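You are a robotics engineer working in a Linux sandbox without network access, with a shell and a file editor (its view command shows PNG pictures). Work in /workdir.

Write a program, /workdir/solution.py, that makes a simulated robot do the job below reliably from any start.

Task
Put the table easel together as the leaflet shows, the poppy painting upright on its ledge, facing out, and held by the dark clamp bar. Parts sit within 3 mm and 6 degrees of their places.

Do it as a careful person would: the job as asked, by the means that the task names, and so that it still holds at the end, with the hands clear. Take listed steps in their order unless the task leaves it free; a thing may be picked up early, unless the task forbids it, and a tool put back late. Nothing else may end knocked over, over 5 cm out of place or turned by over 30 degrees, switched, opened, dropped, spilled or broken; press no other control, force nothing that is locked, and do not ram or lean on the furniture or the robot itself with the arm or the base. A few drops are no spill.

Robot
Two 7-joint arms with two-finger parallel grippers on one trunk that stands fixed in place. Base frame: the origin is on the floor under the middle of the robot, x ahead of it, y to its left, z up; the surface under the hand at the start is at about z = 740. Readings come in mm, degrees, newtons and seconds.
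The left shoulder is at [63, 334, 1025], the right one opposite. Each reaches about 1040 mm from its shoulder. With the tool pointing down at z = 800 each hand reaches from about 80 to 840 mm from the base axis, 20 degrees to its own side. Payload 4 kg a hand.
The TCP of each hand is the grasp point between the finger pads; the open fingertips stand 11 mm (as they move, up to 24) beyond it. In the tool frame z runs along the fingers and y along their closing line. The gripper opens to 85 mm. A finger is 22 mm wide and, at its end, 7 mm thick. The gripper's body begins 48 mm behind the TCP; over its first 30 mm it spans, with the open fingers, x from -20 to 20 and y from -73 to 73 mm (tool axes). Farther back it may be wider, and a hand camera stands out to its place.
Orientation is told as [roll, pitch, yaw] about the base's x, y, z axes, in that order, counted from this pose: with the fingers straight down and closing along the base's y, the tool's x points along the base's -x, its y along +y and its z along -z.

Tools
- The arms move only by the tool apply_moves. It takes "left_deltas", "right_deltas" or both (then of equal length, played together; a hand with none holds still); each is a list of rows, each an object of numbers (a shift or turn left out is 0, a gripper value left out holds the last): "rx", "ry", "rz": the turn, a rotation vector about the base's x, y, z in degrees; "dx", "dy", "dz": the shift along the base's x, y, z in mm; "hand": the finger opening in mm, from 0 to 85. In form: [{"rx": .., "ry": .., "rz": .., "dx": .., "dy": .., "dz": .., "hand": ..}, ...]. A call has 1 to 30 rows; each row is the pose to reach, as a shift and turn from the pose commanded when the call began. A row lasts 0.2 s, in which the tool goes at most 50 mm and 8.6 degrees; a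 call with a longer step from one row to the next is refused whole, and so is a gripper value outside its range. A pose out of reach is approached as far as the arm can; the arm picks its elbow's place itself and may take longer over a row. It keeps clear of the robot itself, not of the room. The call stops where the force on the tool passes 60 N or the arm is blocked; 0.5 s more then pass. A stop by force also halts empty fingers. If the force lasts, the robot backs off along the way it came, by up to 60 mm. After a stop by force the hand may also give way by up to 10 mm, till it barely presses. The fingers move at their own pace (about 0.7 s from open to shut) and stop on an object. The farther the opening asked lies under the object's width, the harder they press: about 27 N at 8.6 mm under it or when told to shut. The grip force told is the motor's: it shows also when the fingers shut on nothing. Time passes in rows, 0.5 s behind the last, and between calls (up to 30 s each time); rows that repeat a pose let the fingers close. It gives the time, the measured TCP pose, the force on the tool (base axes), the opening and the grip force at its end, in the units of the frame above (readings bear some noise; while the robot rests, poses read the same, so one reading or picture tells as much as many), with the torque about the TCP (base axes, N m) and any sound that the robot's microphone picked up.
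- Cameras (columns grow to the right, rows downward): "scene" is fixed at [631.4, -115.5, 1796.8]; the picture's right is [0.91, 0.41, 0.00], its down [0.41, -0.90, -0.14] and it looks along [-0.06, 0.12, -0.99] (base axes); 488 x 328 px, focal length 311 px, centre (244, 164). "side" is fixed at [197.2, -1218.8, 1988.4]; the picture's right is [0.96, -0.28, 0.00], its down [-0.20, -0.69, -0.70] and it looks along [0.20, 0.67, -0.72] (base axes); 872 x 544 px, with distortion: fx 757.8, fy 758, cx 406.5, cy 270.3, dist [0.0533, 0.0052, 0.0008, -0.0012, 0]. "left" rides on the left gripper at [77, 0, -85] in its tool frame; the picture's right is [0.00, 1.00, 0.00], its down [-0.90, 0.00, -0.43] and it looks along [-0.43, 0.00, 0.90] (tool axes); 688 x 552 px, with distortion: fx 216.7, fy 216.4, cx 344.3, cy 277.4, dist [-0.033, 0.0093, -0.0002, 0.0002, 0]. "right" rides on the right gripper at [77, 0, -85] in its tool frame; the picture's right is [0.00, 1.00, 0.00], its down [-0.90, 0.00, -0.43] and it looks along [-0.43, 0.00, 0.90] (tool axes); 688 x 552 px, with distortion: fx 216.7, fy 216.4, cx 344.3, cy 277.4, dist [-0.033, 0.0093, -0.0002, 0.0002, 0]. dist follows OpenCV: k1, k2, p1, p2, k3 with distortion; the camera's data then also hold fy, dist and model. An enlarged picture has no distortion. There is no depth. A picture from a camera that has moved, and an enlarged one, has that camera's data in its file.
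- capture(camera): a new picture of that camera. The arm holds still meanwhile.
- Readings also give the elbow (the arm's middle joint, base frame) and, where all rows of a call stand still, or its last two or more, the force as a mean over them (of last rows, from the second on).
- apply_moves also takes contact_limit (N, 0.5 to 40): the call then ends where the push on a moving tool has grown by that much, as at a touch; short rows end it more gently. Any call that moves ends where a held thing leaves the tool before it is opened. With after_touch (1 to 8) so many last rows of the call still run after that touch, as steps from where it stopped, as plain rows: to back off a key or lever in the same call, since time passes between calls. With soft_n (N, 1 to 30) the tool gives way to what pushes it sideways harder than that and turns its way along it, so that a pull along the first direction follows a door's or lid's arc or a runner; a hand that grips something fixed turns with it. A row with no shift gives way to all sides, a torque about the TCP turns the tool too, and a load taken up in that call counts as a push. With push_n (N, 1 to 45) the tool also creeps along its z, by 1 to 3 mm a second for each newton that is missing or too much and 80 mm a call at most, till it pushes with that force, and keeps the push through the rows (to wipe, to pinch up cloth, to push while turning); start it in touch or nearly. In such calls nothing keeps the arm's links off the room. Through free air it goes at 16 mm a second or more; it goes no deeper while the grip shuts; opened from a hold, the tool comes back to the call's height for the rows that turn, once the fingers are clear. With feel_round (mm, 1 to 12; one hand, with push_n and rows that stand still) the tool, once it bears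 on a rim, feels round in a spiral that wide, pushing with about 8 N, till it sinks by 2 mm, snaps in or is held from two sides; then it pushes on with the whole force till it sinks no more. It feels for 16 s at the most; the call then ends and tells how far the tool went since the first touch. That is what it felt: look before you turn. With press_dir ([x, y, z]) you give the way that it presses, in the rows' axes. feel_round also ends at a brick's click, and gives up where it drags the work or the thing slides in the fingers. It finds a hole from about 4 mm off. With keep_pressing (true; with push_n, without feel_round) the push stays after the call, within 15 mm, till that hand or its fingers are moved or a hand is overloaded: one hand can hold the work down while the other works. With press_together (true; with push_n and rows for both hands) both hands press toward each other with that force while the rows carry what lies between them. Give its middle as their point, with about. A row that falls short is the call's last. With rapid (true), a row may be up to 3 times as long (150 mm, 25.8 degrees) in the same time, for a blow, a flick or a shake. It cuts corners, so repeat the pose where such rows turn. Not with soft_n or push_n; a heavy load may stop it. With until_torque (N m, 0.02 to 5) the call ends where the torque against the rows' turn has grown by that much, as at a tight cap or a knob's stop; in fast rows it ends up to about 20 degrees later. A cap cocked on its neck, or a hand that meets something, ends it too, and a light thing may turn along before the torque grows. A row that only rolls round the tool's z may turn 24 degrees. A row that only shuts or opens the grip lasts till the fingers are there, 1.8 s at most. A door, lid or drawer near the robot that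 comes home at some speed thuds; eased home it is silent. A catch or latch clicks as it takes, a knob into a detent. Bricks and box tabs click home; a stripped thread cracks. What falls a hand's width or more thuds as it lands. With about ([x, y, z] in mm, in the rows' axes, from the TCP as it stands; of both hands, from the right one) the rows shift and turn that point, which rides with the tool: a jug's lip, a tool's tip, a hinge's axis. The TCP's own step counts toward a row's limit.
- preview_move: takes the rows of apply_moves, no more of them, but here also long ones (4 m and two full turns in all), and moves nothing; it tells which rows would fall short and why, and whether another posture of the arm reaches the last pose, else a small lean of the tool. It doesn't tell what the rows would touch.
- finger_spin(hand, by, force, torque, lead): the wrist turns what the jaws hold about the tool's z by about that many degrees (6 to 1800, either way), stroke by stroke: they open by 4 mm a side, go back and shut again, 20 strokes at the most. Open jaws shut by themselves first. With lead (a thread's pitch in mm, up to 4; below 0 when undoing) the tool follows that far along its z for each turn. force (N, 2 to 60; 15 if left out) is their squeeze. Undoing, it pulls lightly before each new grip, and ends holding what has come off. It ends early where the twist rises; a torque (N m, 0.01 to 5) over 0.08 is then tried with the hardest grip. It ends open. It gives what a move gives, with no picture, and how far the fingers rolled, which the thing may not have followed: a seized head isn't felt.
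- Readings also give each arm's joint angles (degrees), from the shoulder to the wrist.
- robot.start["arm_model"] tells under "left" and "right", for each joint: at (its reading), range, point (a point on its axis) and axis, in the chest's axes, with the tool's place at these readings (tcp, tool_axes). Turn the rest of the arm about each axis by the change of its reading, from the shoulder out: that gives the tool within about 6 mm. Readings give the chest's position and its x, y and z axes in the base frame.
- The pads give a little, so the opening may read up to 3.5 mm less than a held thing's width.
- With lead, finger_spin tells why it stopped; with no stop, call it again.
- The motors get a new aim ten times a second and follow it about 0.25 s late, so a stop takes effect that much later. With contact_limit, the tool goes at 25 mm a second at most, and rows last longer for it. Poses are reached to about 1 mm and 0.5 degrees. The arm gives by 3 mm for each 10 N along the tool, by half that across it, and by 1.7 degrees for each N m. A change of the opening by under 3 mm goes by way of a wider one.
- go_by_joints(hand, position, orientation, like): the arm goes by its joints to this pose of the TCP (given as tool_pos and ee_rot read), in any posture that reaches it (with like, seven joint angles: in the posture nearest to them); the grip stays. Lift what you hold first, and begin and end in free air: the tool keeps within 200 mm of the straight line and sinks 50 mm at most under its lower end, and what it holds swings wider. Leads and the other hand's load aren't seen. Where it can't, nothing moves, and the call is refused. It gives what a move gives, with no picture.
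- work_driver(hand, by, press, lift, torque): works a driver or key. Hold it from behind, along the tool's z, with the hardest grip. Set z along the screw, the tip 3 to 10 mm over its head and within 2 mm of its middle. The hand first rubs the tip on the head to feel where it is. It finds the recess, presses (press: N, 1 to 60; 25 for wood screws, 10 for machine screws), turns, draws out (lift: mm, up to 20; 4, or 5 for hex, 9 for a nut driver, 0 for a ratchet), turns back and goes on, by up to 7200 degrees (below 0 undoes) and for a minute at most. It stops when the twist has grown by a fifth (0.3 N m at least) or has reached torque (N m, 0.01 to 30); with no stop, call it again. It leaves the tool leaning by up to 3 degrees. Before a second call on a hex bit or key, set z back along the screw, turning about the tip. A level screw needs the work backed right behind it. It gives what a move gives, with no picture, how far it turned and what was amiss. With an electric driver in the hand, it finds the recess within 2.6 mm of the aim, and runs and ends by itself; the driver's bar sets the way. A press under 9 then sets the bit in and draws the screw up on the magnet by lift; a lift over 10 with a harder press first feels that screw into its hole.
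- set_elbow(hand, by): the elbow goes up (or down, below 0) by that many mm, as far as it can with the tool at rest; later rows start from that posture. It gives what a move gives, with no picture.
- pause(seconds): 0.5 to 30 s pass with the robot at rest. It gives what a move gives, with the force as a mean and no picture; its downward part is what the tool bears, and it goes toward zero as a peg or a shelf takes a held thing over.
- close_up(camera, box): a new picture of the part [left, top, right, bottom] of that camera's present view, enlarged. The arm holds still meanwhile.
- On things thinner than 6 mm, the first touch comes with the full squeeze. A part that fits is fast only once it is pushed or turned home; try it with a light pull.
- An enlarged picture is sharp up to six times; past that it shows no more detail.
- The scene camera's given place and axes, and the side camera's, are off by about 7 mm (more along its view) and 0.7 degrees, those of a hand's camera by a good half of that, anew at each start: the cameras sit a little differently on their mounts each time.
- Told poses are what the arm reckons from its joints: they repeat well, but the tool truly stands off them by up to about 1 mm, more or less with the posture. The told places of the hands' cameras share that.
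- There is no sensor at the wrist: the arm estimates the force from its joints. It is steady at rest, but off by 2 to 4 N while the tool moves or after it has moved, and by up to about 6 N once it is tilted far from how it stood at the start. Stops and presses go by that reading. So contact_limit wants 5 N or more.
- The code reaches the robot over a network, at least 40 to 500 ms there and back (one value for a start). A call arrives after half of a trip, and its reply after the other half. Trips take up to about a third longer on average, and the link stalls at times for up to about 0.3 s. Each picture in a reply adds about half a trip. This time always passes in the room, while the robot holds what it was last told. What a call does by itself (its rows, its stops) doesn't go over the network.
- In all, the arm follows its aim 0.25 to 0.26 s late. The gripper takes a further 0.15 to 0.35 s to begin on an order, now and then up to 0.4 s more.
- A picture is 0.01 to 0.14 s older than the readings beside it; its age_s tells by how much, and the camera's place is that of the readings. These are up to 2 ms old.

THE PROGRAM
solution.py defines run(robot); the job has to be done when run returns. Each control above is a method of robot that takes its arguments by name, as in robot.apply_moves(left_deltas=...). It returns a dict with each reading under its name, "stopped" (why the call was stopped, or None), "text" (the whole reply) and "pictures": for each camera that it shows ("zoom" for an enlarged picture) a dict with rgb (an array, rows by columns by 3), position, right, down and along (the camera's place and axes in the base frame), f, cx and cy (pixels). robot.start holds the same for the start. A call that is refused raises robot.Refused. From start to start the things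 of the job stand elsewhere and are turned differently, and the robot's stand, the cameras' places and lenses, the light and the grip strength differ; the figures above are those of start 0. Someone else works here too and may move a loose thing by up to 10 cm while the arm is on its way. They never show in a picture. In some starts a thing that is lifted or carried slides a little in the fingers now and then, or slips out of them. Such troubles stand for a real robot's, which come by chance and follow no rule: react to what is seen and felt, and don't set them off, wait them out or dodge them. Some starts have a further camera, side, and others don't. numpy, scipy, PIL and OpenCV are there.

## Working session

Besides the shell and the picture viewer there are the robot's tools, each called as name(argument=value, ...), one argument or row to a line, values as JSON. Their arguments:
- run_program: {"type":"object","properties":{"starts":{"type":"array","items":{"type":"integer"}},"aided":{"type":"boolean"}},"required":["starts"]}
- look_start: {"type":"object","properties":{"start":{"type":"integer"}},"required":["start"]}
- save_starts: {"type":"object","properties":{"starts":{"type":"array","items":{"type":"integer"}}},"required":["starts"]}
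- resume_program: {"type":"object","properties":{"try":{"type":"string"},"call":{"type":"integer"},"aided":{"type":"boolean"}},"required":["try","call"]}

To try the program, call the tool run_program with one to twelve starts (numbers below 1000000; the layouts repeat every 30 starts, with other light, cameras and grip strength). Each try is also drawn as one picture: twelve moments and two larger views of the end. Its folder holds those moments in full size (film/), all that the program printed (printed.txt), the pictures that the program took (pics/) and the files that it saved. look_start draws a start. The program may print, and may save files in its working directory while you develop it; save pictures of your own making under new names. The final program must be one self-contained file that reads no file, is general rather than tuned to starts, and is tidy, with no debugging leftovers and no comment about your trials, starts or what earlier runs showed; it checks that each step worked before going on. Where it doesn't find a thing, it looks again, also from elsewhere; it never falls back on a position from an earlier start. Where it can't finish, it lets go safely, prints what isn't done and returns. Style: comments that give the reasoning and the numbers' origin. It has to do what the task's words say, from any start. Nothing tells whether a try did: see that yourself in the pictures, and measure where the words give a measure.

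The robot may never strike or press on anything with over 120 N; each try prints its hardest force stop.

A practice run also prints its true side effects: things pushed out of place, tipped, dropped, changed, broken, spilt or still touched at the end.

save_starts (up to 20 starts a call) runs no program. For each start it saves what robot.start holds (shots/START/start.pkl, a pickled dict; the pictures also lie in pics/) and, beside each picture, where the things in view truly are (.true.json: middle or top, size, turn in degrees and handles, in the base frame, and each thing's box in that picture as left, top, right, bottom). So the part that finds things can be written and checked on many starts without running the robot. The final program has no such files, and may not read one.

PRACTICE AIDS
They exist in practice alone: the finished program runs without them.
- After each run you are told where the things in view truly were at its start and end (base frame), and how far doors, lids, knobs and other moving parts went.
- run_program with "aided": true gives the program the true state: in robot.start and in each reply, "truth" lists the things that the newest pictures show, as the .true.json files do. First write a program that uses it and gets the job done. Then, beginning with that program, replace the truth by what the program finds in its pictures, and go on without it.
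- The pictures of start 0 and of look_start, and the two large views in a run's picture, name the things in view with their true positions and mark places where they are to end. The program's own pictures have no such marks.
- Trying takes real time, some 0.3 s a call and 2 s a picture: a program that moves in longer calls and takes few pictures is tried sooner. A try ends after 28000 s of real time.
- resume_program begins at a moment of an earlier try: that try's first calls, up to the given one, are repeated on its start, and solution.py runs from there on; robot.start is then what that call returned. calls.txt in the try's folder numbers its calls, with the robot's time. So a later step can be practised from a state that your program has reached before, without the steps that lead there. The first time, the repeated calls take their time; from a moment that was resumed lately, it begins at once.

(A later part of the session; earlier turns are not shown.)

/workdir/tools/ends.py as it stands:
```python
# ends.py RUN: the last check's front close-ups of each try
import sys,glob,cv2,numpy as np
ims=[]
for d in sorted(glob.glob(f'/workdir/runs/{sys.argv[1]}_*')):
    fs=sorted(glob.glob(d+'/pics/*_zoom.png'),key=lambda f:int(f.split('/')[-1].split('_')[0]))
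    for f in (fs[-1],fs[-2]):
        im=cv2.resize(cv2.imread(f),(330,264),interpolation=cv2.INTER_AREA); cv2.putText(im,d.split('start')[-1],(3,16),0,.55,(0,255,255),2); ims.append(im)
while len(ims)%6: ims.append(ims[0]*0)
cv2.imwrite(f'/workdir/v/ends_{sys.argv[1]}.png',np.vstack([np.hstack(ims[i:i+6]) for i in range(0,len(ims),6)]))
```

run_program(
  starts=[383,369,360,362,363,364,366,368,370,371,374,376],
)

```text
start 383: the program ran to its end; ended at 778 s after 393 calls; force stops 0; side effects: none; picture: runs/071_start383/film.png
truly, at the start (base frame, mm): easel post middle [420.0, 369.0, 763.0], turned 86.0 degrees; easel peg middle [415.0, 166.0, 755.0], turned -164.0 degrees; easel post middle [420.0, -139.0, 763.0], turned 94.0 degrees; easel peg middle [415.0, 64.0, 755.0], turned -164.0 degrees; easel ledge middle [492.0, 370.0, 770.0], turned -90.0 degrees; poppy painting middle [565.0, -125.0, 808.0], turned -90.0 degrees; dark clamp bar middle [639.0, 450.0, 763.0], turned 133.0 degrees; easel top rail middle [352.0, -151.0, 747.0], turned 87.0 degrees; easel base middle [525.0, 115.0, 767.0], turned -90.0 degrees; table easel drawing board middle [520.0, 115.0, 751.0], turned -90.0 degrees
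truly, at the end (base frame, mm): easel post middle [523.0, 176.0, 881.0], turned 90.0 degrees; easel peg middle [524.0, 185.0, 813.0], turned 166.0 degrees; easel post middle [523.0, 56.0, 881.0], turned 90.0 degrees; easel peg middle [525.0, 47.0, 813.0], turned 15.0 degrees; easel ledge middle [508.0, 116.0, 834.0], turned -90.0 degrees; poppy painting middle [498.0, 117.0, 893.0], turned -90.0 degrees; dark clamp bar middle [516.0, 116.0, 960.0], turned -90.0 degrees; easel top rail middle [522.0, 116.0, 999.0], turned -90.0 degrees; easel base middle [525.0, 116.0, 767.0], turned -90.0 degrees
The left post: it slipped out of the fingers.
The left post: it slipped out of the fingers.
The easel is together and has been checked.

start 369: the program ran to its end; ended at 635 s after 367 calls; force stops 0; side effects: none; picture: runs/071_start369/film.png
truly, at the start (base frame, mm): easel post middle [420.0, 369.0, 763.0], turned 84.0 degrees; easel peg middle [415.0, 166.0, 755.0], turned -164.0 degrees; easel post middle [420.0, -139.0, 763.0], turned 95.0 degrees; easel peg middle [415.0, 64.0, 755.0], turned -164.0 degrees; easel ledge middle [492.0, 370.0, 770.0], turned -90.0 degrees; poppy painting middle [565.0, -125.0, 808.0], turned -90.0 degrees; dark clamp bar middle [657.0, 386.0, 759.0], turned 167.0 degrees; easel top rail middle [348.0, -92.0, 747.0], turned 92.0 degrees; easel base middle [525.0, 115.0, 767.0], turned -90.0 degrees; table easel drawing board middle [520.0, 115.0, 751.0], turned -90.0 degrees
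truly, at the end (base frame, mm): easel post middle [524.0, 176.0, 881.0], turned 90.0 degrees; easel peg middle [526.0, 184.0, 813.0], turned 166.0 degrees; easel post middle [524.0, 55.0, 881.0], turned 90.0 degrees; easel peg middle [525.0, 47.0, 813.0], turned 13.0 degrees; easel ledge middle [509.0, 116.0, 834.0], turned -90.0 degrees; poppy painting middle [499.0, 116.0, 893.0], turned -90.0 degrees; dark clamp bar middle [517.0, 116.0, 960.0], turned -90.0 degrees; easel top rail middle [523.0, 116.0, 999.0], turned -91.0 degrees; easel base middle [526.0, 115.0, 767.0], turned -90.0 degrees
The easel is together and has been checked.

start 360: the program ran to its end; ended at 651 s after 375 calls; force stops 0; side effects: none; picture: runs/071_start360/film.png
truly, at the start (base frame, mm): easel post middle [470.0, 219.0, 763.0], turned 89.0 degrees; easel peg middle [465.0, 16.0, 755.0], turned -164.0 degrees; easel post middle [470.0, -289.0, 763.0], turned 91.0 degrees; easel peg middle [465.0, -86.0, 755.0], turned -164.0 degrees; easel ledge middle [542.0, 220.0, 770.0], turned -90.0 degrees; poppy painting middle [615.0, -275.0, 808.0], turned -90.0 degrees; dark clamp bar middle [674.0, 299.0, 762.0], turned 18.0 degrees; easel top rail middle [530.0, -285.0, 763.0], turned -90.0 degrees; easel base middle [575.0, -35.0, 767.0], turned -90.0 degrees; table easel drawing board middle [570.0, -35.0, 751.0], turned -90.0 degrees
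truly, at the end (base frame, mm): easel post middle [573.0, 25.0, 881.0], turned 90.0 degrees; easel peg middle [574.0, 34.0, 813.0], turned 166.0 degrees; easel post middle [574.0, -95.0, 881.0], turned 91.0 degrees; easel peg middle [575.0, -103.0, 813.0], turned 14.0 degrees; easel ledge middle [558.0, -35.0, 834.0], turned -89.0 degrees; poppy painting middle [548.0, -36.0, 893.0], turned -90.0 degrees; dark clamp bar middle [566.0, -35.0, 960.0], turned -90.0 degrees; easel top rail middle [571.0, -34.0, 999.0], turned -90.0 degrees
The ledge: it slipped out of the fingers.
The easel is together and has been checked.

start 362: the program ran to its end; ended at 782 s after 375 calls; force stops 0; side effects: none; picture: runs/071_start362/film.png
truly, at the start (base frame, mm): easel post middle [320.0, 269.0, 763.0], turned 87.0 degrees; easel peg middle [315.0, 66.0, 755.0], turned -164.0 degrees; easel post middle [320.0, -239.0, 763.0], turned 92.0 degrees; easel peg middle [315.0, -36.0, 755.0], turned -164.0 degrees; easel ledge middle [392.0, 270.0, 770.0], turned -90.0 degrees; poppy painting middle [465.0, -225.0, 808.0], turned -90.0 degrees; dark clamp bar middle [536.0, 324.0, 763.0], turned 136.0 degrees; easel top rail middle [380.0, -235.0, 763.0], turned -90.0 degrees; easel base middle [425.0, 15.0, 767.0], turned -90.0 degrees; table easel drawing board middle [420.0, 15.0, 751.0], turned -90.0 degrees; table easel leaflet middle [738.0, 87.0, 873.0], turned -88.0 degrees
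truly, at the end (base frame, mm): easel post middle [423.0, 76.0, 881.0], turned 90.0 degrees; easel peg middle [424.0, 85.0, 813.0], turned 166.0 degrees; easel post middle [423.0, -44.0, 881.0], turned 90.0 degrees; easel peg middle [424.0, -53.0, 813.0], turned 13.0 degrees; easel ledge middle [408.0, 15.0, 834.0], turned -90.0 degrees; poppy painting middle [397.0, 16.0, 893.0], turned -90.0 degrees; dark clamp bar middle [416.0, 16.0, 960.0], turned -90.0 degrees; easel top rail middle [422.0, 16.0, 999.0], turned 89.0 degrees
The top rail: it slipped out of the fingers.
The easel is together and has been checked.

start 363: the program ran to its end; ended at 629 s after 357 calls; force stops 0; side effects: none; picture: runs/071_start363/film.png
truly, at the start (base frame, mm): easel post middle [370.0, 169.0, 763.0], turned 91.0 degrees; easel peg middle [365.0, -34.0, 755.0], turned -164.0 degrees; easel post middle [370.0, -339.0, 763.0], turned 89.0 degrees; easel peg middle [365.0, -136.0, 755.0], turned -164.0 degrees; easel ledge middle [442.0, 170.0, 770.0], turned -90.0 degrees; poppy painting middle [515.0, -325.0, 808.0], turned -90.0 degrees; dark clamp bar middle [532.0, 170.0, 763.0], turned -90.0 degrees; easel top rail middle [464.0, -299.0, 755.0], turned 76.0 degrees; easel base middle [475.0, -85.0, 767.0], turned -90.0 degrees; table easel drawing board middle [470.0, -85.0, 751.0], turned -90.0 degrees; table easel leaflet middle [749.0, -150.0, 873.0], turned -92.0 degrees
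truly, at the end (base frame, mm): easel post middle [474.0, -26.0, 881.0], turned 90.0 degrees; easel peg middle [475.0, -17.0, 813.0], turned 167.0 degrees; easel post middle [473.0, -146.0, 881.0], turned 90.0 degrees; easel peg middle [474.0, -154.0, 813.0], turned 13.0 degrees; easel ledge middle [458.0, -85.0, 834.0], turned -90.0 degrees; poppy painting middle [448.0, -86.0, 893.0], turned -90.0 degrees; dark clamp bar middle [466.0, -86.0, 960.0], turned -90.0 degrees; easel top rail middle [472.0, -86.0, 999.0], turned 89.0 degrees
The easel is together and has been checked.

start 364: the program ran to its end; ended at 689 s after 393 calls; force stops 0; side effects: none; picture: runs/071_start364/film.png
truly, at the start (base frame, mm): easel post middle [470.0, 219.0, 763.0], turned 88.0 degrees; easel peg middle [465.0, 16.0, 755.0], turned -164.0 degrees; easel post middle [470.0, -289.0, 763.0], turned 92.0 degrees; easel peg middle [465.0, -86.0, 755.0], turned -164.0 degrees; easel ledge middle [542.0, 220.0, 770.0], turned -90.0 degrees; poppy painting middle [615.0, -275.0, 808.0], turned -90.0 degrees; dark clamp bar middle [711.0, 278.0, 760.0], turned -24.0 degrees; easel top rail middle [416.0, -258.0, 754.0], turned 97.0 degrees; easel base middle [575.0, -35.0, 767.0], turned -90.0 degrees; table easel drawing board middle [570.0, -35.0, 751.0], turned -90.0 degrees; table easel leaflet middle [874.0, -14.0, 873.0], turned -86.0 degrees
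truly, at the end (base frame, mm): easel post middle [576.0, 25.0, 881.0], turned 90.0 degrees; easel peg middle [577.0, 33.0, 813.0], turned 166.0 degrees; easel post middle [576.0, -95.0, 881.0], turned 90.0 degrees; easel peg middle [577.0, -104.0, 813.0], turned 14.0 degrees; easel ledge middle [561.0, -35.0, 834.0], turned -90.0 degrees; poppy painting middle [550.0, -36.0, 893.0], turned -90.0 degrees; dark clamp bar middle [568.0, -35.0, 960.0], turned -90.0 degrees; easel top rail middle [574.0, -35.0, 999.0], turned -90.0 degrees
The left post: it slipped out of the fingers.
The easel is together and has been checked.

start 366: the program ran to its end; ended at 666 s after 365 calls; force stops 0; side effects: none; picture: runs/071_start366/film.png
truly, at the start (base frame, mm): easel post middle [320.0, 169.0, 763.0], turned 85.0 degrees; easel peg middle [315.0, -34.0, 755.0], turned -164.0 degrees; easel post middle [320.0, -339.0, 763.0], turned 94.0 degrees; easel peg middle [315.0, -136.0, 755.0], turned -164.0 degrees; easel ledge middle [392.0, 170.0, 770.0], turned -90.0 degrees; poppy painting middle [465.0, -325.0, 808.0], turned -90.0 degrees; dark clamp bar middle [507.0, 227.0, 763.0], turned 108.0 degrees; easel top rail middle [529.0, -374.0, 755.0], turned -65.0 degrees; easel base middle [425.0, -85.0, 767.0], turned -90.0 degrees; table easel drawing board middle [420.0, -85.0, 751.0], turned -90.0 degrees; table easel leaflet middle [706.0, -47.0, 873.0], turned -84.0 degrees
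truly, at the end (base frame, mm): easel post middle [424.0, -24.0, 881.0], turned 90.0 degrees; easel peg middle [425.0, -16.0, 813.0], turned 166.0 degrees; easel post middle [423.0, -144.0, 881.0], turned 90.0 degrees; easel peg middle [425.0, -153.0, 813.0], turned 13.0 degrees; easel ledge middle [409.0, -85.0, 834.0], turned -90.0 degrees; poppy painting middle [398.0, -85.0, 893.0], turned -90.0 degrees; dark clamp bar middle [416.0, -84.0, 960.0], turned -90.0 degrees; easel top rail middle [422.0, -84.0, 999.0], turned 89.0 degrees
The easel is together and has been checked.

start 368: the program ran to its end; ended at 789 s after 377 calls; force stops 0; side effects: none; picture: runs/071_start368/film.png
truly, at the start (base frame, mm): easel post middle [470.0, 319.0, 763.0], turned 92.0 degrees; easel peg middle [465.0, 116.0, 755.0], turned -164.0 degrees; easel post middle [470.0, -189.0, 763.0], turned 88.0 degrees; easel peg middle [465.0, 14.0, 755.0], turned -164.0 degrees; easel ledge middle [526.0, 371.0, 769.0], turned -90.0 degrees; poppy painting middle [615.0, -175.0, 808.0], turned -90.0 degrees; dark clamp bar middle [664.0, 395.0, 763.0], turned 80.0 degrees; easel top rail middle [517.0, -267.0, 761.0], turned -97.0 degrees; easel base middle [575.0, 65.0, 767.0], turned -90.0 degrees; table easel drawing board middle [570.0, 65.0, 751.0], turned -90.0 degrees
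truly, at the end (base frame, mm): easel post middle [575.0, 126.0, 881.0], turned 90.0 degrees; easel peg middle [576.0, 135.0, 813.0], turned 166.0 degrees; easel post middle [574.0, 6.0, 881.0], turned 90.0 degrees; easel peg middle [576.0, -3.0, 813.0], turned 13.0 degrees; easel ledge middle [560.0, 66.0, 833.0], turned -90.0 degrees; poppy painting middle [549.0, 66.0, 893.0], turned -90.0 degrees; dark clamp bar middle [567.0, 66.0, 960.0], turned -90.0 degrees; easel top rail middle [573.0, 67.0, 999.0], turned -91.0 degrees
The top rail: it slipped out of the fingers.
The easel is together and has been checked.

start 370: the program ran to its end; ended at 728 s after 360 calls; force stops 0; side effects: none; picture: runs/071_start370/film.png
truly, at the start (base frame, mm): easel post middle [370.0, 219.0, 763.0], turned 85.0 degrees; easel peg middle [365.0, 16.0, 755.0], turned -164.0 degrees; easel post middle [370.0, -289.0, 763.0], turned 94.0 degrees; easel peg middle [365.0, -86.0, 755.0], turned -164.0 degrees; easel ledge middle [446.0, 319.0, 767.0], turned 87.0 degrees; poppy painting middle [515.0, -275.0, 808.0], turned -90.0 degrees; dark clamp bar middle [625.0, 239.0, 759.0], turned -174.0 degrees; easel top rail middle [430.0, -285.0, 763.0], turned -90.0 degrees; easel base middle [475.0, -35.0, 767.0], turned -90.0 degrees; table easel drawing board middle [470.0, -35.0, 751.0], turned -90.0 degrees; table easel leaflet middle [755.0, -58.0, 873.0], turned -91.0 degrees
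truly, at the end (base frame, mm): easel post middle [474.0, 25.0, 881.0], turned 90.0 degrees; easel peg middle [475.0, 34.0, 813.0], turned 165.0 degrees; easel post middle [474.0, -95.0, 881.0], turned 90.0 degrees; easel peg middle [475.0, -104.0, 813.0], turned 12.0 degrees; easel ledge middle [459.0, -35.0, 834.0], turned -90.0 degrees; poppy painting middle [448.0, -34.0, 893.0], turned -90.0 degrees; dark clamp bar middle [466.0, -35.0, 960.0], turned -90.0 degrees; easel top rail middle [472.0, -34.0, 999.0], turned 90.0 degrees
The easel is together and has been checked.

start 371: the program ran to its end; ended at 799 s after 386 calls; force stops 0; side effects: none; picture: runs/071_start371/film.png
truly, at the start (base frame, mm): easel post middle [320.0, 219.0, 763.0], turned 86.0 degrees; easel peg middle [315.0, 16.0, 755.0], turned -164.0 degrees; easel post middle [320.0, -289.0, 763.0], turned 94.0 degrees; easel peg middle [315.0, -86.0, 755.0], turned -164.0 degrees; easel ledge middle [392.0, 220.0, 770.0], turned -90.0 degrees; poppy painting middle [465.0, -275.0, 808.0], turned -90.0 degrees; dark clamp bar middle [556.0, 232.0, 759.0], turned 6.0 degrees; easel top rail middle [376.0, -348.0, 763.0], turned 98.0 degrees; easel base middle [425.0, -35.0, 767.0], turned -90.0 degrees; table easel drawing board middle [420.0, -35.0, 751.0], turned -90.0 degrees; table easel leaflet middle [693.0, -98.0, 873.0], turned -87.0 degrees
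truly, at the end (base frame, mm): easel post middle [423.0, 25.0, 881.0], turned 90.0 degrees; easel peg middle [424.0, 33.0, 813.0], turned 167.0 degrees; easel post middle [423.0, -95.0, 881.0], turned 90.0 degrees; easel peg middle [424.0, -104.0, 813.0], turned 13.0 degrees; easel ledge middle [408.0, -36.0, 834.0], turned -90.0 degrees; poppy painting middle [398.0, -36.0, 893.0], turned -90.0 degrees; dark clamp bar middle [416.0, -35.0, 960.0], turned -90.0 degrees; easel top rail middle [422.0, -36.0, 999.0], turned -90.0 degrees
The ledge: it slipped out of the fingers.
The easel is together and has been checked.

start 374: the program ran to its end; ended at 677 s after 381 calls; force stops 0; side effects: none; picture: runs/071_start374/film.png
truly, at the start (base frame, mm): easel post middle [420.0, 219.0, 763.0], turned 86.0 degrees; easel peg middle [415.0, 16.0, 755.0], turned -164.0 degrees; easel post middle [420.0, -289.0, 763.0], turned 94.0 degrees; easel peg middle [415.0, -86.0, 755.0], turned -164.0 degrees; easel ledge middle [520.0, 248.0, 770.0], turned 89.0 degrees; poppy painting middle [565.0, -275.0, 808.0], turned -90.0 degrees; dark clamp bar middle [613.0, 274.0, 763.0], turned 81.0 degrees; easel top rail middle [488.0, -348.0, 763.0], turned -102.0 degrees; easel base middle [525.0, -35.0, 767.0], turned -90.0 degrees; table easel drawing board middle [520.0, -35.0, 751.0], turned -90.0 degrees; table easel leaflet middle [835.0, -70.0, 873.0], turned -84.0 degrees
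truly, at the end (base frame, mm): easel post middle [524.0, 25.0, 881.0], turned 90.0 degrees; easel peg middle [525.0, 33.0, 813.0], turned 166.0 degrees; easel post middle [523.0, -95.0, 881.0], turned 90.0 degrees; easel peg middle [524.0, -104.0, 813.0], turned 13.0 degrees; easel ledge middle [508.0, -35.0, 834.0], turned -90.0 degrees; poppy painting middle [497.0, -35.0, 893.0], turned -90.0 degrees; dark clamp bar middle [516.0, -35.0, 960.0], turned -90.0 degrees; easel top rail middle [522.0, -35.0, 999.0], turned 89.0 degrees
The ledge: it had to be set down otherwise first.
The easel is together and has been checked.

start 376: the program ran to its end; ended at 712 s after 377 calls; force stops 0; side effects: none; picture: runs/071_start376/film.png
truly, at the start (base frame, mm): easel post middle [320.0, 319.0, 763.0], turned 81.0 degrees; easel peg middle [315.0, 116.0, 755.0], turned -164.0 degrees; easel post middle [320.0, -189.0, 763.0], turned 98.0 degrees; easel peg middle [315.0, 14.0, 755.0], turned -164.0 degrees; easel ledge middle [392.0, 320.0, 770.0], turned -90.0 degrees; poppy painting middle [465.0, -175.0, 808.0], turned -90.0 degrees; dark clamp bar middle [559.0, 355.0, 760.0], turned 166.0 degrees; easel top rail middle [512.0, -183.0, 755.0], turned -97.0 degrees; easel base middle [425.0, 65.0, 767.0], turned -90.0 degrees; table easel drawing board middle [420.0, 65.0, 751.0], turned -90.0 degrees; table easel leaflet middle [743.0, 73.0, 873.0], turned -89.0 degrees
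truly, at the end (base frame, mm): easel post middle [423.0, 123.0, 881.0], turned 90.0 degrees; easel peg middle [424.0, 132.0, 813.0], turned 168.0 degrees; easel post middle [424.0, 3.0, 881.0], turned 90.0 degrees; easel peg middle [425.0, -5.0, 813.0], turned 16.0 degrees; easel ledge middle [409.0, 63.0, 834.0], turned -90.0 degrees; poppy painting middle [398.0, 63.0, 893.0], turned -89.0 degrees; dark clamp bar middle [416.0, 62.0, 960.0], turned -90.0 degrees; easel top rail middle [422.0, 62.0, 999.0], turned 90.0 degrees
The ledge: it slipped out of the fingers.
The easel is together and has been checked.
```

```bash
cd /workdir && OMP_NUM_THREADS=1 python3 tools/ends.py 071; cmp solution.py final_070.py && cmp solution.py runs/071_start376/solution.py && echo same; grep -c "DEV\|log(\|pickle\|open(" solution.py; grep -l slipped runs/071_*/printed.txt | wc -l; cat runs/071_*/printed.txt | grep -c slipped
```

```text
same
0
7
8
```

View /workdir/v/ends_071.png

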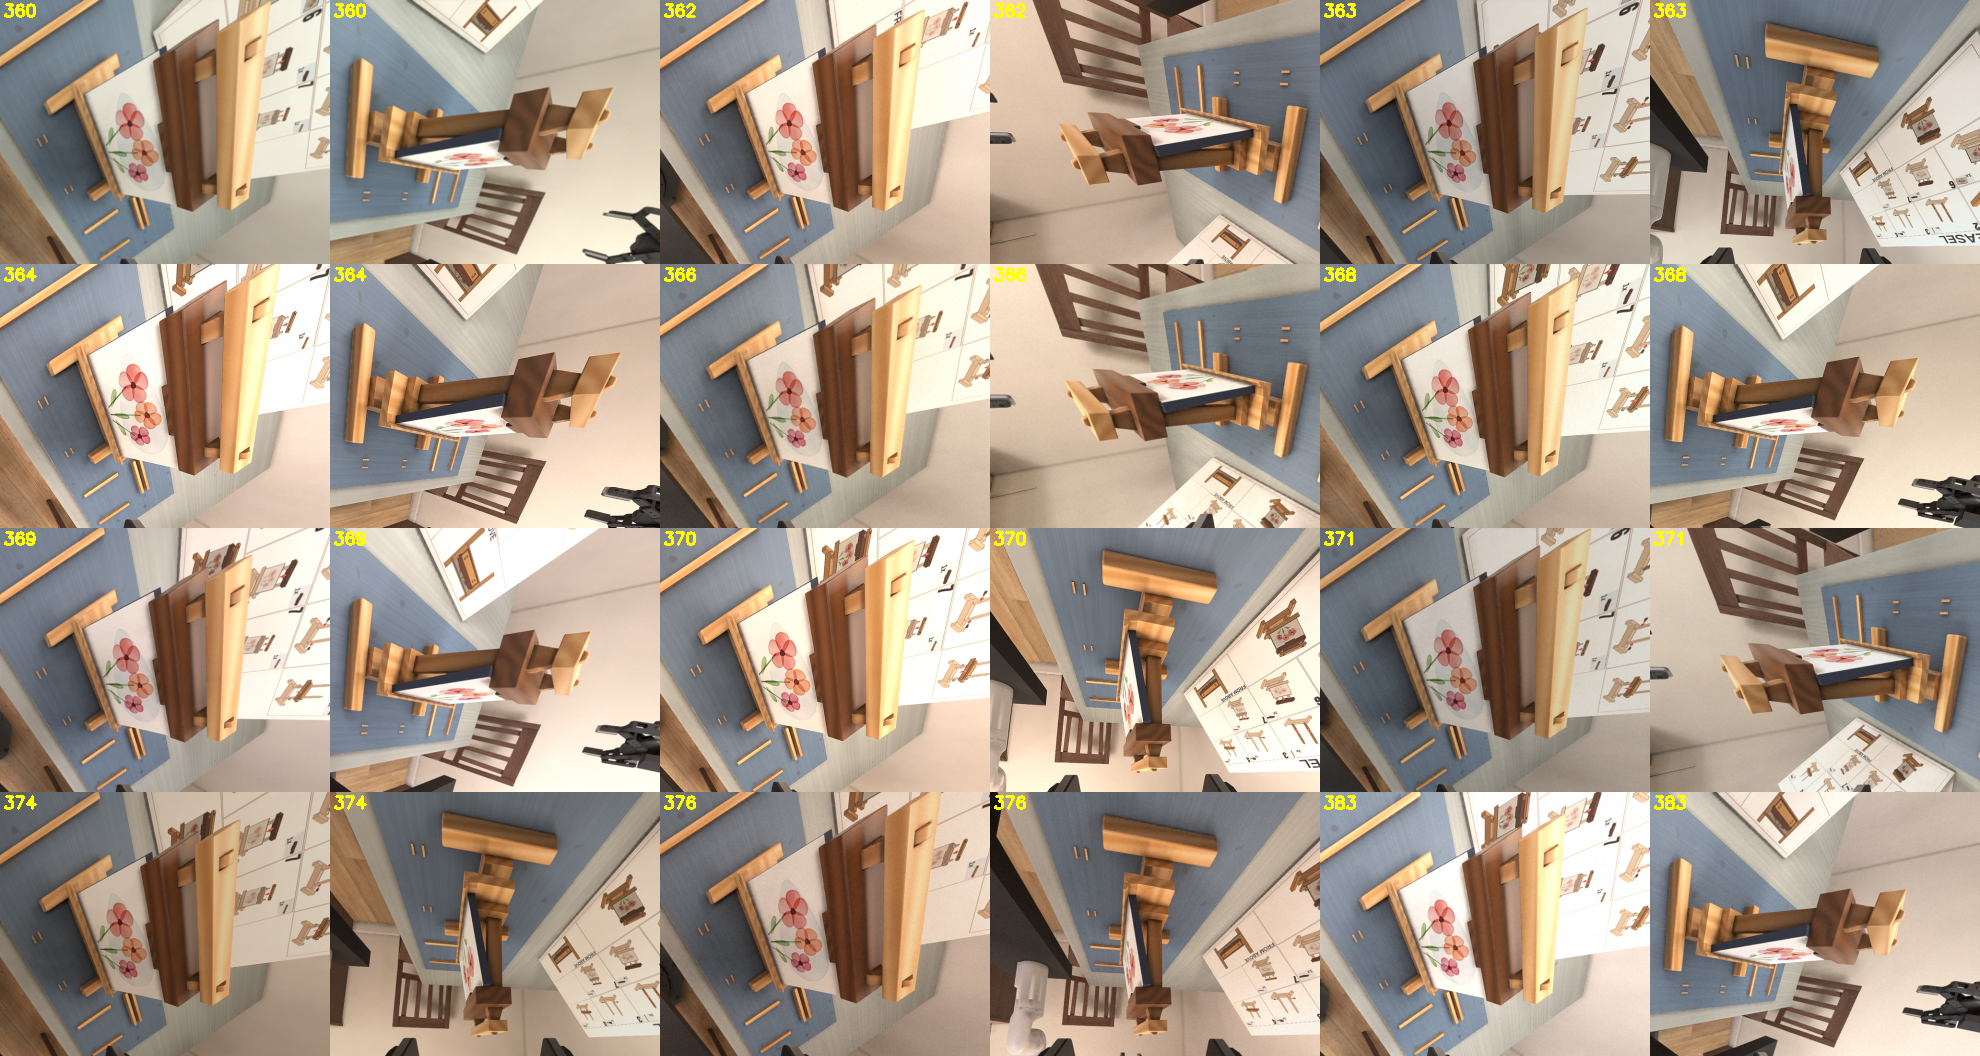

